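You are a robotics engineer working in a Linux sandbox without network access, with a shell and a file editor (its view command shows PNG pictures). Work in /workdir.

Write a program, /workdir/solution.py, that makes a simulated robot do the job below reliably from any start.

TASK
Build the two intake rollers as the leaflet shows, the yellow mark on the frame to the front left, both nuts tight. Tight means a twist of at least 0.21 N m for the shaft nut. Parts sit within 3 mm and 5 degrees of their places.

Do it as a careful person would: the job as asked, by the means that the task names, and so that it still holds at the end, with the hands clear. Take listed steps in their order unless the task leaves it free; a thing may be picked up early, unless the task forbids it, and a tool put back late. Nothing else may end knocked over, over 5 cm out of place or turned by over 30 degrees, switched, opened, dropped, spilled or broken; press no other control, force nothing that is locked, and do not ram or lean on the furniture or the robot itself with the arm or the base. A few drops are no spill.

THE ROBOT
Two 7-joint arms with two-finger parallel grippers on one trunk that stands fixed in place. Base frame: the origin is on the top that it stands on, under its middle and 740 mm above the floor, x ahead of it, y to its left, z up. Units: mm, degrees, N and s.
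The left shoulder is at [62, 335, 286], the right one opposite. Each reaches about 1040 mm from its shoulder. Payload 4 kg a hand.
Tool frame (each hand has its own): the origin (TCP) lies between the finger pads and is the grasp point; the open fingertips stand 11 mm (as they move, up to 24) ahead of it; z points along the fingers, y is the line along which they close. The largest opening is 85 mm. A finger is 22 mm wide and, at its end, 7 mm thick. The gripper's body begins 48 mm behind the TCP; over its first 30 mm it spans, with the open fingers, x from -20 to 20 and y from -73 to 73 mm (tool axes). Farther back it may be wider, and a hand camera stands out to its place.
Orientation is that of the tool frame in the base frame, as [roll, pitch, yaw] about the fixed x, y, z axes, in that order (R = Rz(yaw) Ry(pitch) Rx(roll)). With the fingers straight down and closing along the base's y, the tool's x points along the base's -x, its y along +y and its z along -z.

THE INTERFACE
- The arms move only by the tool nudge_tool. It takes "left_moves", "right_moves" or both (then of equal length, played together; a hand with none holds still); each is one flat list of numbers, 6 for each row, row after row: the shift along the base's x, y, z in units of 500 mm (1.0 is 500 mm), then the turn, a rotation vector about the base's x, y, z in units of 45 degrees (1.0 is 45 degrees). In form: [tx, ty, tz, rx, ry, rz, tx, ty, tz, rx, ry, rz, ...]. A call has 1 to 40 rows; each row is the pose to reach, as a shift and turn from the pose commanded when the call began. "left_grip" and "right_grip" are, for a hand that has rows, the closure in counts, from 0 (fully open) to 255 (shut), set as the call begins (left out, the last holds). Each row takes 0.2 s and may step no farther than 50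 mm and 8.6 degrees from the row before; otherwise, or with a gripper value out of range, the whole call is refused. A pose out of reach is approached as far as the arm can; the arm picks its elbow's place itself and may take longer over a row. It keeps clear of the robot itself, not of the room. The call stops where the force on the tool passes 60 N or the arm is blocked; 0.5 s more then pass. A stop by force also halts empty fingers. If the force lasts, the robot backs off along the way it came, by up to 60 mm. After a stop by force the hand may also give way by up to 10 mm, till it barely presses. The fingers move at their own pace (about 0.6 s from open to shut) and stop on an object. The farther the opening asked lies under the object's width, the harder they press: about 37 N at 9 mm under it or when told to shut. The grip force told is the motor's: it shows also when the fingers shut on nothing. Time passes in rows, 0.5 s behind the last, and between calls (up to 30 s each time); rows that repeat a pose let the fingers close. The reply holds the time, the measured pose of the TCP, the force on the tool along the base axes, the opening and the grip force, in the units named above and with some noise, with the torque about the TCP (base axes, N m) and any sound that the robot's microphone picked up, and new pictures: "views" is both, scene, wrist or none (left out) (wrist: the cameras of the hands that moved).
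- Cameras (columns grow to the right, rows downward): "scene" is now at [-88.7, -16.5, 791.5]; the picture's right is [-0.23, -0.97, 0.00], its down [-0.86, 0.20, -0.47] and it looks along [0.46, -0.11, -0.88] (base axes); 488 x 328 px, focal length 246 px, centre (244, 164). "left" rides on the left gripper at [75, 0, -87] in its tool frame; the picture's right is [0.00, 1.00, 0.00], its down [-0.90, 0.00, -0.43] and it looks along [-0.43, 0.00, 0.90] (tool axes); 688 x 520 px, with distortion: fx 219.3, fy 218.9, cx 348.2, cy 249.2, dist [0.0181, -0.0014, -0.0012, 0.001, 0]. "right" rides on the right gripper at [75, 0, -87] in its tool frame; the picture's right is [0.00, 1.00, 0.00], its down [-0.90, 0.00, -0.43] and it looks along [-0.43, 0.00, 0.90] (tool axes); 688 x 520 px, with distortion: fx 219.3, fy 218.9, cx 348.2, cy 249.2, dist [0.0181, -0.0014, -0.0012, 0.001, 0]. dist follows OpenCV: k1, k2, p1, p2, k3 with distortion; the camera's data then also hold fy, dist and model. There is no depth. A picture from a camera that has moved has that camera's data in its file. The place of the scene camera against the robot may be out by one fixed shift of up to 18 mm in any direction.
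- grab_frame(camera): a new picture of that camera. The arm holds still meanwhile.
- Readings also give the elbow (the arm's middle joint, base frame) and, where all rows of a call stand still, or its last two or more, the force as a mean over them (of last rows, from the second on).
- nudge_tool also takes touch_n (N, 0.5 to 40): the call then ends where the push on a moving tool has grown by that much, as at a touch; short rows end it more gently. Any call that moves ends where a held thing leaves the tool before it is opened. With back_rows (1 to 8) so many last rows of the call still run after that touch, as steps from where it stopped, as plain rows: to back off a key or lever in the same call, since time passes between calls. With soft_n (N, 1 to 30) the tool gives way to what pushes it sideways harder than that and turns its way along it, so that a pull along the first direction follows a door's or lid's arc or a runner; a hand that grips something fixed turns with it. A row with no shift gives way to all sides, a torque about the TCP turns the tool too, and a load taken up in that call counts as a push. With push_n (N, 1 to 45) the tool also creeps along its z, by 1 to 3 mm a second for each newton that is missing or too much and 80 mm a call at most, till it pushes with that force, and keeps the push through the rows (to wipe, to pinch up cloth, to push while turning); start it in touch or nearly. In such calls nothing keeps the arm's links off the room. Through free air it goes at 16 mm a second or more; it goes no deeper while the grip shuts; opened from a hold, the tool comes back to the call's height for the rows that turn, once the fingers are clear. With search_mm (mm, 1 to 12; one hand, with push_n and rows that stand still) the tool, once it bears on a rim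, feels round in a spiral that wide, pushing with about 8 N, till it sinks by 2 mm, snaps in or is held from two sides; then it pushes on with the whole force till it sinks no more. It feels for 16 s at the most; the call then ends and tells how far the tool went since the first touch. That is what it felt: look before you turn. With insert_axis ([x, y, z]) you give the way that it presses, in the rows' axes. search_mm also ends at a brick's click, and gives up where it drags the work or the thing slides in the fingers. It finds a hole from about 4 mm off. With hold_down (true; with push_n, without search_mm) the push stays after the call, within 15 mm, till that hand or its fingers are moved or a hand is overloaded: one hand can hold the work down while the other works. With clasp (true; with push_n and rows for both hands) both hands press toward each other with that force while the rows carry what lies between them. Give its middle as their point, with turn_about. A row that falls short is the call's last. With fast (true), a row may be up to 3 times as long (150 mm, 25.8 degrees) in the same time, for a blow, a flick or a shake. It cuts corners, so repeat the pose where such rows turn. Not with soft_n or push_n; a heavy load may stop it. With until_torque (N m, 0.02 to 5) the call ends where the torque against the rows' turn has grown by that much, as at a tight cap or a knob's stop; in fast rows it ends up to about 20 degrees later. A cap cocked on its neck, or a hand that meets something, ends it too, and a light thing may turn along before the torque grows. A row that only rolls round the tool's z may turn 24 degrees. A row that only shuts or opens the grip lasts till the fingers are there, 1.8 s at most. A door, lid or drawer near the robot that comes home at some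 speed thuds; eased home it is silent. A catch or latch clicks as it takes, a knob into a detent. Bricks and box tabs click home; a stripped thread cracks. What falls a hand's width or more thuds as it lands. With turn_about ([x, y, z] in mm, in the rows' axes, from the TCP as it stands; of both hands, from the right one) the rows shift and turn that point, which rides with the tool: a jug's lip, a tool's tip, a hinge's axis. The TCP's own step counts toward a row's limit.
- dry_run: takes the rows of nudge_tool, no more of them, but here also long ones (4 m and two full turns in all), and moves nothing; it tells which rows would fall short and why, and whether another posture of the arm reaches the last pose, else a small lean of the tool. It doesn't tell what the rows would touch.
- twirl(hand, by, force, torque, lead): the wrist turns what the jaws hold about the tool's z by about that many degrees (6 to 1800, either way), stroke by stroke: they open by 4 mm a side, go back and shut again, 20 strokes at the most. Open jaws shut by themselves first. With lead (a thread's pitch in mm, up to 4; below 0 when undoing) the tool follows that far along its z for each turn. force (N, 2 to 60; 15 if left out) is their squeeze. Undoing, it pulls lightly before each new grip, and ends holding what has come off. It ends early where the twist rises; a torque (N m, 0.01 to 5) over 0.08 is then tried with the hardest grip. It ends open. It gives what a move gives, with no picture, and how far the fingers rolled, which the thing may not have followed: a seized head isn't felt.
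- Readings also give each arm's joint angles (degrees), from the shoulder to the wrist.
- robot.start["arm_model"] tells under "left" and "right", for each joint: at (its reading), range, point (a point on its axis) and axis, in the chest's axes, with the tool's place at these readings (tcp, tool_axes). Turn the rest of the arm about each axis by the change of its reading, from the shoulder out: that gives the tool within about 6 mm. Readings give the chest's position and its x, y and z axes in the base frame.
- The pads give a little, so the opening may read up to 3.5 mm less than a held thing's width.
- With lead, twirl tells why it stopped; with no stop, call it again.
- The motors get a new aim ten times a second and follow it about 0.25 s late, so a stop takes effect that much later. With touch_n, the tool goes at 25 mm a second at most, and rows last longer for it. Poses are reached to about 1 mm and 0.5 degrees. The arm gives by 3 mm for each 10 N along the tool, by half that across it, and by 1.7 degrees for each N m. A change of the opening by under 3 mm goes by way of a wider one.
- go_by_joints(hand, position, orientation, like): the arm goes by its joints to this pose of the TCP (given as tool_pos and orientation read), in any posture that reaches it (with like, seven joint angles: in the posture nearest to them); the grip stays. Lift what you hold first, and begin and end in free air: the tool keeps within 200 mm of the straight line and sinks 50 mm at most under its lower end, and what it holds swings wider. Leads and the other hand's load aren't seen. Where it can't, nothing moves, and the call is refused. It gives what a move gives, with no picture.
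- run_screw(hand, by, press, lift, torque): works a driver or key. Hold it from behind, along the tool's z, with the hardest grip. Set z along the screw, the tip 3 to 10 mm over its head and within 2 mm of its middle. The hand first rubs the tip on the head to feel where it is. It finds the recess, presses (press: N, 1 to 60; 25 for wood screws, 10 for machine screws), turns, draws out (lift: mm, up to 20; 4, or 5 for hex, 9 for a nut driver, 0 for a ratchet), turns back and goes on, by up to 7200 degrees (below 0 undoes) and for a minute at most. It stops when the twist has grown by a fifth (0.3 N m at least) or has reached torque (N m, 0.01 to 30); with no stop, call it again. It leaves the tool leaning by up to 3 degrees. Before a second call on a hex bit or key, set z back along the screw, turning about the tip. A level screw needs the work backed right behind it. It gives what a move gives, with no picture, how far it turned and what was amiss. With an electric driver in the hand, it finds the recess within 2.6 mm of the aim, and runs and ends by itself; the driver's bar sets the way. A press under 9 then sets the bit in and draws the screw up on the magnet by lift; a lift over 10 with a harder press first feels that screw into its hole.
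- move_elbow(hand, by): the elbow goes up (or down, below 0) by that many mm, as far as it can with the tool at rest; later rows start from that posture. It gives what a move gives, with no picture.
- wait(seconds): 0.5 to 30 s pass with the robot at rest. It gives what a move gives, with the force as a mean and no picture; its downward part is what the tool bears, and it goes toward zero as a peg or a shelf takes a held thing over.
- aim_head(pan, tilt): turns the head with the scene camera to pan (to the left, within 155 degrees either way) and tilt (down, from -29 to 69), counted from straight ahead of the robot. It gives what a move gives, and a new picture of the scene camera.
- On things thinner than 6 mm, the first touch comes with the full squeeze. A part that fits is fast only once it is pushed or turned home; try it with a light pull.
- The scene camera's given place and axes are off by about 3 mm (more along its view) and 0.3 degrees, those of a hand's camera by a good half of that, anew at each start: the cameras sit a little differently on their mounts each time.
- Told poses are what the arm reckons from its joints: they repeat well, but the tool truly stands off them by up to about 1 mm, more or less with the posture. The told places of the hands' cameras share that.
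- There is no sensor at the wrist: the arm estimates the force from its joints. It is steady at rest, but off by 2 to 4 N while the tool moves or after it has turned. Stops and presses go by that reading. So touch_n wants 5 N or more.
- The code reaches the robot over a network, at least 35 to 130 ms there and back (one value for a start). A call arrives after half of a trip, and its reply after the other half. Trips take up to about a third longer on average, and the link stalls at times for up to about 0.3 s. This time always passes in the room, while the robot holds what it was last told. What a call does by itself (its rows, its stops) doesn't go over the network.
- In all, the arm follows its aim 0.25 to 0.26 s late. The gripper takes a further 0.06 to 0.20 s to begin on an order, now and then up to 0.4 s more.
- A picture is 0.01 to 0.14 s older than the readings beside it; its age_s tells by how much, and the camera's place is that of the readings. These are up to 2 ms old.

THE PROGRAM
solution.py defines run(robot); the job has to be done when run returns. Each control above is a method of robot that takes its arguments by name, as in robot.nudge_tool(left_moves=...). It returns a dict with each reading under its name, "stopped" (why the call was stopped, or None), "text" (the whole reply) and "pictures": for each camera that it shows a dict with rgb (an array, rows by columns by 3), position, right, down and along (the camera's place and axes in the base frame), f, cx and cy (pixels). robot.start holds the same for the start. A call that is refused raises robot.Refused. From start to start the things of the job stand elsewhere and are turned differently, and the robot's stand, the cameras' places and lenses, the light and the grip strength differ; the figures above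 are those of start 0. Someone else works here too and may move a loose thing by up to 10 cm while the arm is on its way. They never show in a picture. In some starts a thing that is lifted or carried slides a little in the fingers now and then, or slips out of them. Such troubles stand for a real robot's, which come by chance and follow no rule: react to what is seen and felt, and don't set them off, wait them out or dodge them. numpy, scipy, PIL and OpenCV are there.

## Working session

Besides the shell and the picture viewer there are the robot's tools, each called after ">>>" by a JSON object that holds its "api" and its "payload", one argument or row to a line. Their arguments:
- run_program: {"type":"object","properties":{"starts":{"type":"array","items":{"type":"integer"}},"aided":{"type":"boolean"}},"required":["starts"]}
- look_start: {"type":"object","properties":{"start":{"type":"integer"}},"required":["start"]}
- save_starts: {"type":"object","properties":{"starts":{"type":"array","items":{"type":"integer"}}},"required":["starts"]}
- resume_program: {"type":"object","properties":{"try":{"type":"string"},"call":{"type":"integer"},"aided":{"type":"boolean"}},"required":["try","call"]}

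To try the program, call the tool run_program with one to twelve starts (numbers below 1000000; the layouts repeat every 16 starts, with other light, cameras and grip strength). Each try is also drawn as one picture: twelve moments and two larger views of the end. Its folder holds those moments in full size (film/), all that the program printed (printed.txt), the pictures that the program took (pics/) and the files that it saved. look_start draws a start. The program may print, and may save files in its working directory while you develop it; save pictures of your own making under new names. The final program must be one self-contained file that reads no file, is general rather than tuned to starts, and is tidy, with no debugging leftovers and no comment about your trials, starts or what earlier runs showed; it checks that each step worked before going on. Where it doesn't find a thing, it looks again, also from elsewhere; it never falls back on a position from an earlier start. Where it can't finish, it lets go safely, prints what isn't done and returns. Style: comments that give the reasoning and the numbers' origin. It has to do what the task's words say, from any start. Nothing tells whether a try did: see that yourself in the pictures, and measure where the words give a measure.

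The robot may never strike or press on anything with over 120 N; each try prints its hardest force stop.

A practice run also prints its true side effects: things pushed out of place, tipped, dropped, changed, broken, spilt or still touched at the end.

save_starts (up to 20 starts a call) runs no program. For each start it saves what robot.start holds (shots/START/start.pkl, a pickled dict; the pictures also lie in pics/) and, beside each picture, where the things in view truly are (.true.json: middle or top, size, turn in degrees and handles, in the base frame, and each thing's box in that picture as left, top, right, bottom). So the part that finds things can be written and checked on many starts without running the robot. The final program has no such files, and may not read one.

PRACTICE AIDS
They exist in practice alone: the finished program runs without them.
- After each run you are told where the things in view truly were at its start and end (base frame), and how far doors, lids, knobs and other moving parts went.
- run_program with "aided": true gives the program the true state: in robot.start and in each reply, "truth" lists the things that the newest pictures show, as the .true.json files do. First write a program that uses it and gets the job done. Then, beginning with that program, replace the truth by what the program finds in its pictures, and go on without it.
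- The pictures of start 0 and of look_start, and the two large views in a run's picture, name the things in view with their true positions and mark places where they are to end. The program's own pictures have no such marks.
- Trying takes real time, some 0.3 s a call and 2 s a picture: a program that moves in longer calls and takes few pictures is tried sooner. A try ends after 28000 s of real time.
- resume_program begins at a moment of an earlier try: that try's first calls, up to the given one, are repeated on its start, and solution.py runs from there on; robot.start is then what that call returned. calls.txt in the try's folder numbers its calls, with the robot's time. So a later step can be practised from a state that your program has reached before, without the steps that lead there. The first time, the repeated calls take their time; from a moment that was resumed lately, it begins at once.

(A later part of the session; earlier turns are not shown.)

```bash
cd /workdir; ls; ls src dev; wc src/*; cat dev/build.py; cat dev/mock.py; cat dev/mk.sh
```

```text
dev
pics
runs
shots
solution.py
src
start0
dev:
B.pkl
W.pkl
a.png
b.png
base.py
build.py
c.png
cam.py
data.py
ds.py
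ed.py
exp1.py
exp2.py
lib.py
log.sh
mk.sh
mock.py
mont.py
ov0.png
ov1.png
ov2.py
overview.py
rows.pkl
rp.py
t1.py
t10.py
t11.py
t12.py
t13.py
t14.py
t15.py
t16.py
t2.py
t3.py
t4.py
t5.py
t6.py
t7.py
t8.py
t9.py
tail.py

src:
a_geom.py
b_view.py
c_fixed.py
d_shape.py
e_bench.py
f_arm.py
g_plan.py
h_build.py
   128    654   4839 src/a_geom.py
   202   1356  10028 src/b_view.py
   136    945   7495 src/c_fixed.py
    87    613   4809 src/d_shape.py
   399   2887  22348 src/e_bench.py
   216   1336  10541 src/f_arm.py
   291   2245  17421 src/g_plan.py
   502   2973  26777 src/h_build.py
  1961  13009 104258 total
"""build.py final | [limit=N] [resume=TRY:CALL] [exp=file]"""
import sys,glob,pickle,base64,zlib
a=dict(x.split('=') for x in sys.argv[1:] if '=' in x)
src=''.join(open(f).read() for f in sorted(glob.glob('/workdir/src/*.py')))
def loads(p):
    out=[]
    with open(p,'rb') as f:
        while True:
            try: out.append(pickle.load(f))
            except EOFError: return out
if __name__=='__main__':
  if 'final' in sys.argv: src=''.join(l for l in src.splitlines(True) if not l.rstrip().endswith('# DEV'))
  else:
    state=None; call=0
    if 'resume' in a:
        t,call=a['resume'].split(':'); call=int(call)
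        n,s=[x for x in loads(f'/workdir/runs/{t}/states.pkl') if x[0]<=int(a.get('state',call))][-1]; print('state of call',n)
        state=base64.b64encode(zlib.compress(pickle.dumps(s))).decode()
    src+=f"\nLIMIT={a.get('limit',99)}\nCALL0={call}\nREFUSED_UNCOUNTED=0\nSTATE={state!r}\n"+open('/workdir/dev/tail.py').read()
    if 'exp' in a: src+=open(a['exp']).read()
  compile(src,'solution.py','exec'); open('/workdir/solution.py','w').write(src); print(len(src.splitlines()),'lines')
from lib import *
B=pickle.load(open('/workdir/dev/B.pkl','rb'))
class Mock:
    class Refused(Exception): pass
    def __init__(s):
        s.q={h:backward(sd,pose((*p,320),lean(0,10))[None],0,1)[0] for h,sd,p in zip(('left','right'),(1,-1),SURVEY[-1])}
        s.op={'left':85,'right':85}; s.clock=0; s.start=s.reply(); s.floor={'left':0,'right':0}; s.n=0
    def reply(s):
        r=dict(stopped=None,text='',clock=s.clock)
        for h,sd in (('left',1),('right',-1)):
            T=forward(sd,s.q[h])[2][0]; r[h+'_tool_pos']=T[:3,3]; r[h+'_orientation']=Rotation.from_matrix(T[:3,:3]).as_euler('xyz',degrees=True); r[h+'_joint angles']=s.q[h]; r[h+'_opening']=s.op[h]; r[h+'_wrist_force']=[0,0,0]
        return r
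    def go_by_joints(s,hand,position,orientation,like):
        s.clock+=1.4+np.abs(like-s.q[hand]).max()/23; s.q[hand]=np.array(like); s.n+=1; return s.reply()
    def nudge_tool(s,**k):
        for h,sd in (('left',1),('right',-1)):
            if h+'_moves' in k:
                rows=np.reshape(k[h+'_moves'],(-1,6))*(500,500,500,45,45,45); assert len(rows)<=40
                T=nudged(forward(sd,s.q[h])[2][0],rows[-1]); s.q[h]=backward(sd,T[None],s.q[h][2],np.sign(s.q[h][5]))[0]; s.clock+=.2*len(rows)+.6
                if (s.q[h]<JOINT_LOW).any() or (s.q[h]>JOINT_HIGH).any(): print('LIMIT',s.q[h])
                if h+'_grip' in k: s.op[h]=max(s.floor[h],np.interp(-k[h+'_grip'],-np.array(COUNTS),OPENINGS))
        return s.reply()
class MB(Builder):
    def look(s,arm): return None
    def follow_frame(s,v): pass
    def inspect(s,plan):
        plan.arm.move(plan.visit.hover,opening=plan.visit.opening); return plan.visit.part
    def take(s,plan):
        s.link.robot.floor[plan.arm.name]=plan.visit.shut-.5; v=plan.visit
        c=s.planner.hand_costs([v])[0]
        if c>10 or v.cost>0 or VERB: print('   take',v.part.kind,v.part.place.round(),round(tilt_of(v.part.pose)),plan.arm.name,'cost',v.cost,round(c),plan.joints[-1].round())
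        Builder.take(s,plan)
import lib
lib.locate_tip=lambda v,p:p
KN={'short spacer':'short','long spacer':'long','green intake wheel':'green','side plate':'plate','orange intake wheel':'orange','shaft nut':'nut'}
def make(i):
    m=Mock(); b=MB(m); b.bench=Bench(*B[i][:3]); b.planner=Planner(b.bench,b.arms)
    for k,p in B[i][3]:
        t=min(data.truth(i),key=lambda t:np.linalg.norm(t['centre']-p[:3,3]))
        if np.linalg.norm(t['centre']-p[:3,3])<15 and k!='plate':
            tl=abs(wrap(t['tilt'],180)); R=np.eye(3)
            if tl>80: R=rot_z(t['yaw'])@rot_y(90)
            elif tl>3:
                l=apply(inverse(b.bench.board),t['centre'])[:2]; j=np.argmax(np.abs(l)-BOARD_HALF); n=b.bench.board[:3,j]*np.sign(l[j]); R=turn(np.cross(UP,n)*tl)
            if tl>80 and VERB: print('lying',t,p[:3,2])
            p=pose(t['centre'],R@rot_z(t['yaw']))
        elif k!='plate': p=resting(b.bench,k,p[:3,3],np.eye(3))
        b.bench.parts.append(Part(k,p))
    b.survey=lambda:None
    return m,b
VERB=len(sys.argv)>2
if __name__=='__main__':
  for i in eval(sys.argv[1]):
    m,b=make(i); t=time.time(); print('start',i)
    try: b.build()
    except Trouble as e:
        print("   TROUBLE",e,[len(x) for x in b.bench.stacks],[(p.place.round(),round(tilt_of(p.pose))) for p in b.bench.parts if p.kind==sum(STEPS,())[sum(map(len,b.bench.stacks))]])
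        if VERB: raise
    print('   clock %.0f swings %d cpu %.0f'%(m.clock,m.n,time.time()-t))
#!/bin/bash
cd /workdir/dev; export OMP_NUM_THREADS=1 OPENBLAS_NUM_THREADS=1
python3 mock.py "range(0,8)" > /tmp/m0 2>&1 & python3 mock.py "range(8,16)" > /tmp/m1 2>&1; wait; cat /tmp/m0 /tmp/m1 | sed 's/\. / /g; s/\.\]/]/g; s/  */ /g'
```

```bash
cd /workdir; cat src/h_*.py
```

```text
# ---------------------------------------------------------------------------------------------------------------------
# The job
# ---------------------------------------------------------------------------------------------------------------------

TOUCH = 8.0             # N; the arm's force reading is off by up to 4 while it moves
PITCH = 1.25            # of the M8 studs; a nut drops 5.4 mm onto one, and is tight some 2000 degrees later
NUT_TORQUE = 0.40       # N m: the 0.21 asked for, and room for the wrist's error of up to 0.15
SURVEY_Z = 320.0
SURVEY = [((350, 430), (400, -130)), ((570, 400), (630, -130)), ((630, 130), (570, -400)), ((400, 130), (350, -430))]


def bottom(tool, load):
    """Height of the lower face of a part that is held level."""
    return apply(tool, load.place)[2] - HEIGHT[load.kind] / 2


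class Builder:
    def __init__(self, robot):
        self.link = Link(robot)
        self.arms = (Arm(self.link, 'left'), Arm(self.link, 'right'))
        self.bench = self.planner = None
        self.last_place = None      # of the part last worked on: where to look first if it goes missing
        self.slack = []             # shafts whose nut did not get tight

    # Looking ---------------------------------------------------------------------------------------------------------

    def move_both(self, targets):
        count = max(len(arm.steps_to(target)) for arm, target in zip(self.arms, targets))
        steps = {arm.name: arm.steps_to(target, count=count) for arm, target in zip(self.arms, targets)}
        self.link.call('nudge_tool', **{f'{name}_moves': as_rows([*rows, rows[-1]]) for name, rows in steps.items()})

    def survey(self, shift):
        """Both cameras look down from four places each, well over anything on the table, and the model is set up."""
        self.move_both([shifted(arm.tool, UP * max(0, SURVEY_Z + 50 - arm.tool[2, 3])) for arm in self.arms])
        for arm, place in zip(self.arms, SURVEY[0]):
            arm.swing(backward(arm.side, pose((*place, SURVEY_Z + 50), lean(0, 10))[None], 0, 1)[0])
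        shots = {arm: [] for arm in self.arms}
        for places in SURVEY:
            self.move_both([pose(np.add((*place, SURVEY_Z), shift), lean(0, 10)) for place in places])
            for arm in self.arms:
                shots[arm].append((arm.picture(), [each.joints for each in self.arms]))
        views = []
        for arm in self.arms:
            arm.offset = mount_offset([picture for picture, _ in shots[arm]], arm.tool)
            views += [View(picture, arm.offset, WIDE_OPEN, arm.name) for picture, _ in shots[arm]]
        board = find_board(views)
        owners = [(arm, postures) for arm in self.arms for _, postures in shots[arm]]
        for view, (arm, _) in zip(views, owners):
            arm.gain = balance(view, board, arm.gain)
        self.bench = Bench(board, find_frame(views, board), find_leaflet(views, board))
        self.planner = Planner(self.bench, self.arms)
        for view, (arm, postures) in zip(views, owners):
            self.cover(view, arm, postures)
        self.bench.parts = find_parts(views, self.bench)

    def cover(self, view, owner, postures):
        """Mark in a picture all that hides the table: the fixed things and the arms."""
        self.bench.cover(view)
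        ball = unit(lattice(*[(-1, -0.4, 0.4, 1)] * 3))
        for arm, joints in zip(self.arms, postures):
            view.cover(post_points(BASE_RADIUS + 4, 0, SHOULDER[2], SHOULDER[:2] * (1, arm.side)))
            balls = arm_balls(arm.side, joints, arm.balls())[0]
            for *middle, radius, _ in balls[:16] if arm is owner else balls:
                view.cover(middle + ball * (radius + 5))

    def look(self, arm):
        """A new picture. If the hand holds a part, its pose in the fingers is measured anew."""
        view = View(arm.picture(), arm.offset, arm.opening, arm.name)
        arm.gain = balance(view, self.bench.board, arm.gain)
        if arm.load is not None:
            where, arm.load.score = locate_held(view, arm.tool, arm.load)
            log('held', arm.load.kind, apply(inverse(arm.tool), where[:3, 3]), 'moved', where[:3, 3] - apply(arm.tool, arm.load.place), turn_vector(where[:3, :3] @ (arm.tool @ arm.load.pose)[:3, :3].T), arm.load.score)  # DEV
            arm.load.pose = inverse(arm.tool) @ where
            view.cover(SHAPES[arm.load.kind].corners(where @ np.diag([1.1, 1.1, 1, 1])))
        self.cover(view, arm, [each.joints for each in self.arms])
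        return view

    def refresh(self, views, place, reach):
        """Bring the loose parts around a place up to date. Those that the views don't show are kept."""
        def local(point):
            return apply(inverse(self.bench.board), point)[:2]

        def in_sight(part):
            rim = SHAPES[part.kind].corners(part.pose)
            return max(view.sees(rim).mean() for view in views) > 0.9

        # Each posture of an arm has its own error of about 1 mm, so the board's edge is taken from these views too.
        edge = rectangle(BOARD_HALF, BOARD_TOP, 6)
        edge = edge[np.linalg.norm(edge[:, :2] - local(place), axis=1) < 200]
        board, share = fit_outline(views, self.bench.board, unhidden(edge), SLIDE, (3, 2), WOOD_EDGE)
        log('board', (board - self.bench.board)[:2, 3], share)  # DEV
        if share > 0.4:
            self.bench.board = board
        kept = [part for part in self.bench.parts
                if np.abs(local(part.place) - local(place)).max() > reach - 6 or not in_sight(part)]
        found = find_parts(views, self.bench, local(place), (reach, reach), kept,
                           [part for part in self.bench.parts if part not in kept])
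        self.bench.parts = self.bench.likeliest(kept + found)
        log('found', [(p.kind, p.place, tilt_of(p.pose), yaw_of(p.pose) % 60, p.score) for p in found])  # DEV
        return [part for part in found if part in self.bench.parts]

    def inspect(self, plan):
        """Look at a part from two sides at close range, ending over it. Returns it as now seen, or None if it has gone."""
        arm, visit = plan.arm, plan.visit
        back = -unit((visit.work[:3, 0] + visit.work[:3, 2]) * (1, 1, 0))
        asides = [shifted(visit.hover, rot_z(angle) @ back * far + UP * high)
                  for far, high in ((80, 0), (80, 50), (50, 20)) for angle in (0, 40, -40, 75, -75)]
        arm.move(next((aside for aside in asides if self.planner.is_near(arm, [aside, visit.hover], visit.opening)), arm.tool),
                 opening=visit.opening)
        views = [self.look(arm)]
        arm.move(visit.hover)
        views.append(self.look(arm))
        for part in self.refresh(views, visit.part.place, 75):
            if part.kind == visit.part.kind and np.linalg.norm(part.place - visit.part.place) < 15:
                return part
        self.bench.parts = [part for part in self.bench.parts if part is not visit.part]
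        self.refresh(views, visit.part.place, 150)
        return None

    def search(self, kind, count, looks):
        """Look over the table from up to so many places, nearest the last work first, till count of a kind are known."""
        places = list(apply(self.bench.board, lattice((100, -120, -400), np.linspace(-460, 460, 5), [0])))
        if self.last_place is not None:
            first = self.last_place * (1, 1, 0)
            places = [first] + sorted(places, key=lambda place: np.linalg.norm(place - first))
        for place in places[:looks]:
            visits = []
            for azimuth, high in product(AZIMUTHS[::2], (320, 420)):
                eye, axes = place + UP * high - rot_z(azimuth)[:, 0] * 50, lean(azimuth, 15)
                visits.append(Visit(pose(eye - axes @ CAMERA, axes), WIDE_OPEN, WIDE_OPEN, high / 10, hover=0))
            try:
                plan = self.planner.choose(self.arms, visits)
            except Trouble:
                continue
            self.planner.travel(plan)
            plan.arm.move(plan.visit.work, opening=WIDE_OPEN)
            self.refresh([self.look(plan.arm)], place, 220)
            if len(self.bench.loose(kind)) >= count:
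                return

    # Taking and setting down -----------------------------------------------------------------------------------------

    def pick(self, kind, onward):
        """Take the part of a kind that is easiest to get, once a close look has confirmed it."""
        seen = None
        for _ in range(6):
            if not self.bench.loose(kind):
                self.search(kind, 1, None)
            if not self.bench.loose(kind):
                raise Trouble('no such part is to be seen on the table')
            plan = self.plan_grip([seen] if seen else self.bench.loose(kind), onward)
            self.last_place = plan.visit.part.place
            self.planner.travel(plan)
            if plan.visit.part is seen and not plan.way:
                self.take(plan)
                return
            seen = self.inspect(plan)
        raise Trouble('the part is never where it was seen')

    def plan_grip(self, parts, onward):
        """The plan to take one of some parts or, if they are all hemmed in, one of their neighbours."""
        try:
            return self.planner.choose(self.arms, [visit for part in parts for visit in grips(part)], onward)
        except Trouble:
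            places = np.array([part.place for part in parts])
            near = [part for part in self.bench.parts if part not in parts and part.distance(places).min() < 50]
            return self.planner.choose(self.arms, [visit for part in near for visit in grips(part)])

    def take(self, plan):
        arm, visit, part = plan.arm, plan.visit, plan.visit.part
        arm.move(shifted(visit.work, UP * 40), opening=visit.opening)
        arm.move(visit.work, pace=5, touch_n=TOUCH)
        if arm.tool[2, 3] - visit.work[2, 3] > 2.5:
            raise Trouble('a finger met something on the way down')
        arm.grip(visit.shut - 10)
        if not -3.5 < arm.opening - visit.shut < 1.5:
            arm.grip(visit.opening)
            raise Trouble('the fingers did not close on the part')
        held = inverse(arm.tool) @ part.pose
        held[1, 3] = 0      # the fingers centre it, and square it to their pads
        aim = np.sign(held[1, 2]) * np.eye(3)[1] if abs(held[1, 2]) > 0.7 else unit(held[:3, 2] * (1, 0, 1))
        arm.load = Part(part.kind, nudged(held, np.r_[0, 0, 0, np.degrees(np.cross(held[:3, 2], aim))]))
        arm.load.width = arm.opening
        self.bench.parts.remove(part)
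        arm.move(visit.top, pace=25)
        self.look(arm)

    def release(self, arm):
        """Open a little, and draw the hand straight up."""
        width, arm.load = arm.opening, None
        arm.grip(width + 11)
        arm.shift(UP * 30, pace=15)

    def set_down(self, arm):
        """Put the held part on a free spot of the board, on its face if the grip allows, to take it again there."""
        load, bench = arm.load, self.bench
        tilts = release_tilts(load.pose)
        upright = min(tilts.values()) < falls_upright(load.kind) + 8
        goal = min(tilts.values()) if upright else max(tilts.values())
        angles = [angle for angle, tilt in tilts.items() if abs(tilt - goal) < 3]
        spots = apply(bench.board, lattice(np.arange(-90, 91, 20), np.arange(-310, 311, 20), [BOARD_TOP + 6]))
        room = self.planner.room(np.c_[spots, np.zeros(len(spots)), np.ones(len(spots))][:, None])[1]
        room = np.minimum(room, np.hypot(*(spots - bench.frame[:3, 3])[:, :2].T) - 120)
        visits = []
        for _ in range(4):
            spot, free = spots[room.argmax()], room.max()
            room[np.linalg.norm(spots - spot, axis=1) < 70] = -np.inf
            for azimuth, angle in product(AZIMUTHS[::2], angles):
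                tool = pose(spot - lean(azimuth, angle) @ load.place, lean(azimuth, angle))
                balls = placed(arm.balls(), tool[None])[0]
                tool = shifted(tool, UP * (BOARD_TOP + 2 - (balls[:, 2] - balls[:, 3]).min()))
                clash = self.planner.room(placed(arm.balls(), tool[None]))[1][0]
                visits.append(Visit(tool, load.width + 11, load.width, 30 * ramp(free, 60, 30) + 100 * ramp(clash, 3, 0)))
        plan = self.planner.choose([arm], visits)
        self.planner.travel(plan)
        arm.move(plan.visit.hover)
        arm.move(shifted(plan.visit.work, -UP), pace=5, touch_n=TOUCH)
        where = arm.tool @ load.pose
        self.release(arm)
        if upright:
            where = nudged(where, np.r_[0, 0, 0, unit(np.cross(face_up(where)[:3, 2], UP)) * tilt_of(face_up(where))])
        bench.parts.append(Part(load.kind, resting(bench, load.kind, where[:3, 3], where[:3, :3])))

    def fetch(self, kind, shaft):
        """Get a part into the fingers the way it goes onto its shaft. Returns the arm."""
        usual = inverse(tool_at(-UP * HEIGHT[kind] / 4, 90, 0 if kind in ('plate', 'nut') else BORE_LEAN, width_of(kind)))
        onward = {arm: self.planner.ends(arm, self.shaft_visits(kind, usual, shaft, True)) for arm in self.arms}
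        for _ in range(5):
            if not self.holder:
                self.pick(kind, onward)
            if self.holder.load.kind == kind and self.sits_well(self.holder.load):
                return self.holder
            self.set_down(self.holder)
        raise Trouble('the part never sat well in the fingers')

    @property
    def holder(self):
        return next((arm for arm in self.arms if arm.load), None)

    @staticmethod
    def sits_well(load):
        """A part has to be well on the pads and clearly measured there; a ring has to show the camera its bore."""
        held = face_up(pose(rotation=lean(0, 20)) @ load.pose)
        bore = lean(0, 20).T @ held[:3, 2]
        if load.kind in ('plate', 'nut'):
            return load.score > 0.3 and angle_between(bore, -UP) < 10 and abs(load.place[0]) < width_of(load.kind) / 4
        return (load.score > 0.5 and angle_between(bore, unit(CAMERA - load.place)) < 6
                and angle_between(bore, lean(0, BORE_LEAN)[2]) < 8)

    # Building --------------------------------------------------------------------------------------------------------

    def aimed(self, held, place, yaw):
        """The tool pose that brings a held part's middle to a place, level, at a yaw against the frame."""
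        level = pose(rotation=lean(0, 20))
        return pose(place, self.bench.frame[:3, :3] @ rot_z(yaw)) @ inverse(inverse(level) @ face_up(level @ held))

    def seat(self, kind, shaft):
        """Where the middle of the next part belongs."""
        z = self.bench.stack_top(shaft) + HEIGHT[kind] / 2
        return self.bench.frame[:3, 3] + UP * z if kind == 'plate' else self.bench.shaft_place(shaft, z)

    def shaft_visits(self, kind, held, shaft, any_yaw=False):
        visits = []
        for yaw in (0, 180) if kind == 'plate' else range(30, 360, 60) if kind in WHEELS and not any_yaw else AZIMUTHS:
            tool = self.aimed(held, self.seat(kind, shaft), yaw)
            # The camera's housing must stay off the stud, and the fingers off the ring below: a ring slides the rest.
            fingers = apply(tool, (-PAD_HALF, 0, finger_tip(width_of(kind))))[2]
            short = max(0.0, TIP_Z + 14 - apply(tool, CAMERA)[2],
                        (kind != 'plate') * (self.bench.stack_top(shaft) + 0.5 - fingers))
            visits.append(Visit(shifted(tool, UP * short), width_of(kind) + 11, width_of(kind),
                                hover=TIP_Z + 6 - self.bench.stack_top(shaft) - short, yaw=yaw))
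            if kind in ('plate', 'nut'):        # the hand steps back from there to look at the studs
                visits[-1].column[1] = visits[-1].hover @ pose((-145 if kind == 'plate' else -75, 0, 0))
        return visits

    def approach(self, arm, shaft):
        """Carry the held part to just over its stud. Returns the visit."""
        plan = self.planner.choose([arm], self.shaft_visits(arm.load.kind, arm.load.pose, shaft))
        self.planner.travel(plan)
        arm.move(plan.visit.hover, pace=15)
        return plan.visit

    def find_tip(self, arm, shaft):
        """Where this arm, in this posture, sees a stud's tip. The frame is loose, so its model follows half way."""
        expected = self.bench.shaft_place(shaft, TIP_Z)
        tip = locate_tip(self.look(arm), expected)
        log('tip', None if tip is None else tip - expected)  # DEV
        if tip is None:
            arm.rise()
            aside = shifted(arm.tool, -90 * unit(arm.tool[:3, 0] * (1, 1, 0)))
            if self.planner.is_near(arm, [aside]):
                arm.move(aside)
            self.bench.frame = find_frame([self.look(arm)], self.bench.board, self.bench.frame)
            raise Trouble('the stud was not where it should be')
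        self.bench.frame = shifted(self.bench.frame, (tip - expected) / 2)
        return tip

    def sight_tip(self, arm, shaft, ahead):
        """Step till the stud is that far ahead of the plumb line from the camera, and find its tip."""
        arm.shift((self.bench.shaft_place(shaft) - apply(arm.tool, CAMERA + (ahead, 0, 0))) * (1, 1, 0), pace=25)
        return self.find_tip(arm, shaft)

    def enter(self, arm, middle, yaw, ledge, twist):
        """Lower the held part over middle past a ledge. Its chamfer leads a part on from about 0.8 mm off. Beyond that
        the part is rubbed round on it in a spiral, and then tried again turned by twist either way."""
        load = arm.load

        def over(z, turned):
            return self.aimed(load.pose, (*middle[:2], z + HEIGHT[load.kind] / 2), yaw + turned)

        def is_past():
            log('entry', apply(arm.tool, load.place)[:2] - middle[:2], bottom(arm.tool, load) - ledge, arm.read('wrist_force'))  # DEV
            return bottom(arm.tool, load) < ledge - 3.5

        for turned in (0, twist, -twist):
            arm.move(over(min(ledge + 10, TIP_Z + 3), turned), pace=5, touch_n=TOUCH)
            if ledge < TIP_Z and bottom(arm.tool, load) > TIP_Z - 4:
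                raise Trouble('the ring met the stud')
            arm.move(over(ledge - 7, turned), pace=3, touch_n=6)
            for radii in ((0.5, 1.2), (1.2, 2.0)):
                if not is_past():
                    steps = np.zeros((13, 6))
                    steps[:-1, :2] = polar(np.linspace(*radii, 12), np.arange(12) * 50)
                    arm.play(steps, push_n=4, insert_axis=[0, 0, -1])
            if is_past():
                return
        raise Trouble('the part does not go on')

    @staticmethod
    def lead_down(arm, z):
        """Lower the held part along its shaft till its lower face is at z or it meets its seat. Where it binds, the
        push is raised. Returns by how much it stays over z."""
        for push in (TOUCH + 2, TOUCH + 6, TOUCH + 10):
            arm.shift(UP * (z - bottom(arm.tool, arm.load)), pace=5, touch_n=push)
            log('seat', bottom(arm.tool, arm.load) - z, arm.read('wrist_force'))  # DEV
            if bottom(arm.tool, arm.load) < z + 5:
                break
        return bottom(arm.tool, arm.load) - z

    def thread_ring(self, arm, shaft):
        visit = self.approach(arm, shaft)
        tip = self.find_tip(arm, shaft)
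        if not self.sits_well(arm.load):
            raise Trouble('the ring has shifted in the fingers')
        self.enter(arm, tip, visit.yaw, LEDGE_Z, 3)
        seat, lowest = self.bench.stack_top(shaft), bottom(visit.work, arm.load)
        # It is the fingers that make a ring bind; the last bit it slides by itself once they let go.
        if self.lead_down(arm, seat - 2 if lowest < seat + 1 else lowest) > 13:
            raise Trouble('the ring binds on the shaft')
        self.bench.put(arm.load.kind, shaft)
        self.release(arm)

    def fit_plate(self, arm, shaft):
        visit = self.approach(arm, shaft)
        first, second = [self.sight_tip(arm, each, arm.load.place[0] + 10) for each in (0, 1)]
        along = second - first
        self.bench.frame = pose((first + second) / 2 * (1, 1, 0), rot_z(np.degrees(np.arctan2(-along[0], along[1]))))
        log('studs', np.linalg.norm(along), yaw_of(self.bench.frame))  # DEV
        middle = (first + second) / 2
        arm.move(self.aimed(arm.load.pose, middle + UP * 12, visit.yaw), pace=25)
        self.enter(arm, middle, visit.yaw, TIP_Z, 1)
        seat = self.bench.stack_top(shaft)
        self.lead_down(arm, seat - 2)
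        # With one hole on its stud and the other not, the plate tips in the fingers without much force.
        self.look(arm)
        holes = apply(arm.tool @ arm.load.pose, [(0, y, 0) for y in SHAFT_Y])
        log('holes', holes[:, 2] - seat - 4)  # DEV
        if holes[:, 2].max() - HEIGHT['plate'] / 2 > seat + 6:
            raise Trouble('the plate does not go down over the studs')
        self.bench.put('plate', shaft)
        self.release(arm)

    def fit_nut(self, arm, shaft):
        load = arm.load
        visit = self.approach(arm, shaft)
        tip = self.sight_tip(arm, shaft, 0)
        arm.move(self.aimed(load.pose, tip + UP * 14, visit.yaw), pace=25)
        self.enter(arm, tip, visit.yaw, TIP_Z, 0)
        arm.play(np.zeros((2, 6)), push_n=TOUCH)
        # The stud holds the nut now. The hand is set plumb over it, or it would drag the frame round as it rolls.
        arm.load = None
        self.bench.put('nut', shaft)
        self.slack.append(shaft)
        arm.grip(load.width + 8)
        plumb = pose((*tip[:2], arm.tool[2, 3]), lean(yaw_of(visit.work), 0))
        arm.move(plumb, pace=5)
        for _ in range(2):
            if self.tighten(arm):
                self.slack.remove(shaft)
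                return
            arm.shift(plumb[:3, 3] - arm.tool[:3, 3], pace=5)

    def tighten(self, arm):
        """Run the nut down, 2800 degrees at most, which brings the fingertips down to the plate. It counts as tight
        when a further try reaches the torque with hardly a turn."""
        left, torque = 2800, NUT_TORQUE
        for _ in range(10):
            reply = self.link.call('twirl', hand=arm.name, by=min(1800, left), lead=PITCH, torque=torque)
            rolled = reply['fingers rolled']
            log('twirl', arm.joints, arm.read('torque') * 100)  # DEV
            if reply['stopped'] and 'rose to the torque' not in reply['text']:
                torque = 0.3        # the fingers slide on the knurl first
            elif reply['stopped'] and rolled < 40:
                return True
            left -= rolled
            if left < 60:
                break
        return False

    # Trouble ---------------------------------------------------------------------------------------------------------

    def regain(self, arm, shaft):
        """A part lost right over its place may have fallen onto the shaft: feel for it at each height where it stops."""
        load, arm.lost = arm.lost, None
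        self.last_place = apply(arm.tool, load.place)
        if np.hypot(*(self.last_place - self.seat(load.kind, shaft))[:2]) > 6:
            return
        threaded = bottom(arm.tool, load) < TIP_Z - 3
        lowest = bottom(self.planner.last.visit.work, load)
        for z in {'nut': [TIP_Z - 3], 'plate': [TIP_Z, lowest]}.get(load.kind, [LEDGE_Z, lowest]):
            arm.grip(load.width + 11)
            arm.shift(UP * (z - bottom(arm.tool, load)), pace=5, touch_n=TOUCH)
            arm.grip(load.width - 6)
            if arm.opening > load.width - 3:
                arm.grip(load.width - 10)
                arm.load = load
                return
        arm.grip(load.width + 11)
        if threaded and load.kind not in ('plate', 'nut'):      # the lowest seat is out of the fingers' reach
            self.bench.put(load.kind, shaft)

    def recover(self, kind, shaft):
        """Get the hands up, and see what has changed."""
        for arm in self.arms:
            if arm.lost:
                self.regain(arm, shaft)
            arm.rise()
        if self.holder:
            self.look(self.holder)
        elif self.bench.unbuilt(kind):
            self.search(kind, self.bench.unbuilt(kind), 3)

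    def add(self, kind, shaft):
        """Put the next part on. After trouble the step is begun anew, and in another posture if it recurs."""
        done = self.bench.built
        fit = {'plate': self.fit_plate, 'nut': self.fit_nut}.get(kind, self.thread_ring)
        self.planner.shunned.clear()
        for attempt in range(8):
            try:
                if attempt:
                    self.recover(kind, shaft)
                if self.bench.built == done:
                    arm = self.fetch(kind, shaft)
                    fit(arm, shaft)
                    arm.rise()
                return
            except Trouble as trouble:
                print(f'{NAMES[kind]}: {trouble}')
                log('== TROUBLE', kind, trouble)  # DEV
                if self.planner.last and (attempt or isinstance(trouble, Blocked)):
                    self.planner.shunned.append((self.planner.last.arm, self.planner.last.joints[-1]))
        raise Trouble(f'the {NAMES[kind]} could not be put on')

    def build(self):
        for shift in ((0, 0, 0), (-40, 30, 50), (30, -40, 25)):
            try:
                self.survey(shift)
                break
            except Trouble as trouble:
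                print(f'survey: {trouble}')
        else:
            raise Trouble('the table could not be made out')
        for kind, shaft in JOBS[self.bench.built:]:
            checkpoint(self)  # DEV
            self.add(kind, shaft)
        checkpoint(self)  # DEV

    def withdraw(self):
        """Put down what is still held, and take both hands away from the work."""
        for arm in sorted(self.arms, key=lambda arm: arm.load is None):
            for step in (arm.rise, lambda: arm.load and self.set_down(arm),
                         lambda: self.planner.park(arm, self.planner.rests(arm)[0])):
                try:
                    step()
                except Trouble as trouble:
                    print(f'{arm.name} hand: {trouble}')

    def undone(self):
        jobs = [f'{NAMES[kind]} on {SHAFT_NAMES[shaft]}' for kind, shaft in JOBS[self.bench.built if self.bench else 0:]]
        return jobs + [f'tightening the nut on {SHAFT_NAMES[shaft]}' for shaft in self.slack]


def run(robot):
    builder = Builder(robot)
    try:
        builder.build()
    except Trouble as trouble:
        print(f'Stopping: {trouble}.')
    if builder.planner:
        builder.withdraw()
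    undone = builder.undone()
    print(f'Not done: {"; ".join(undone)}.' if undone else 'Both rollers are built and both nuts are tight.')
```

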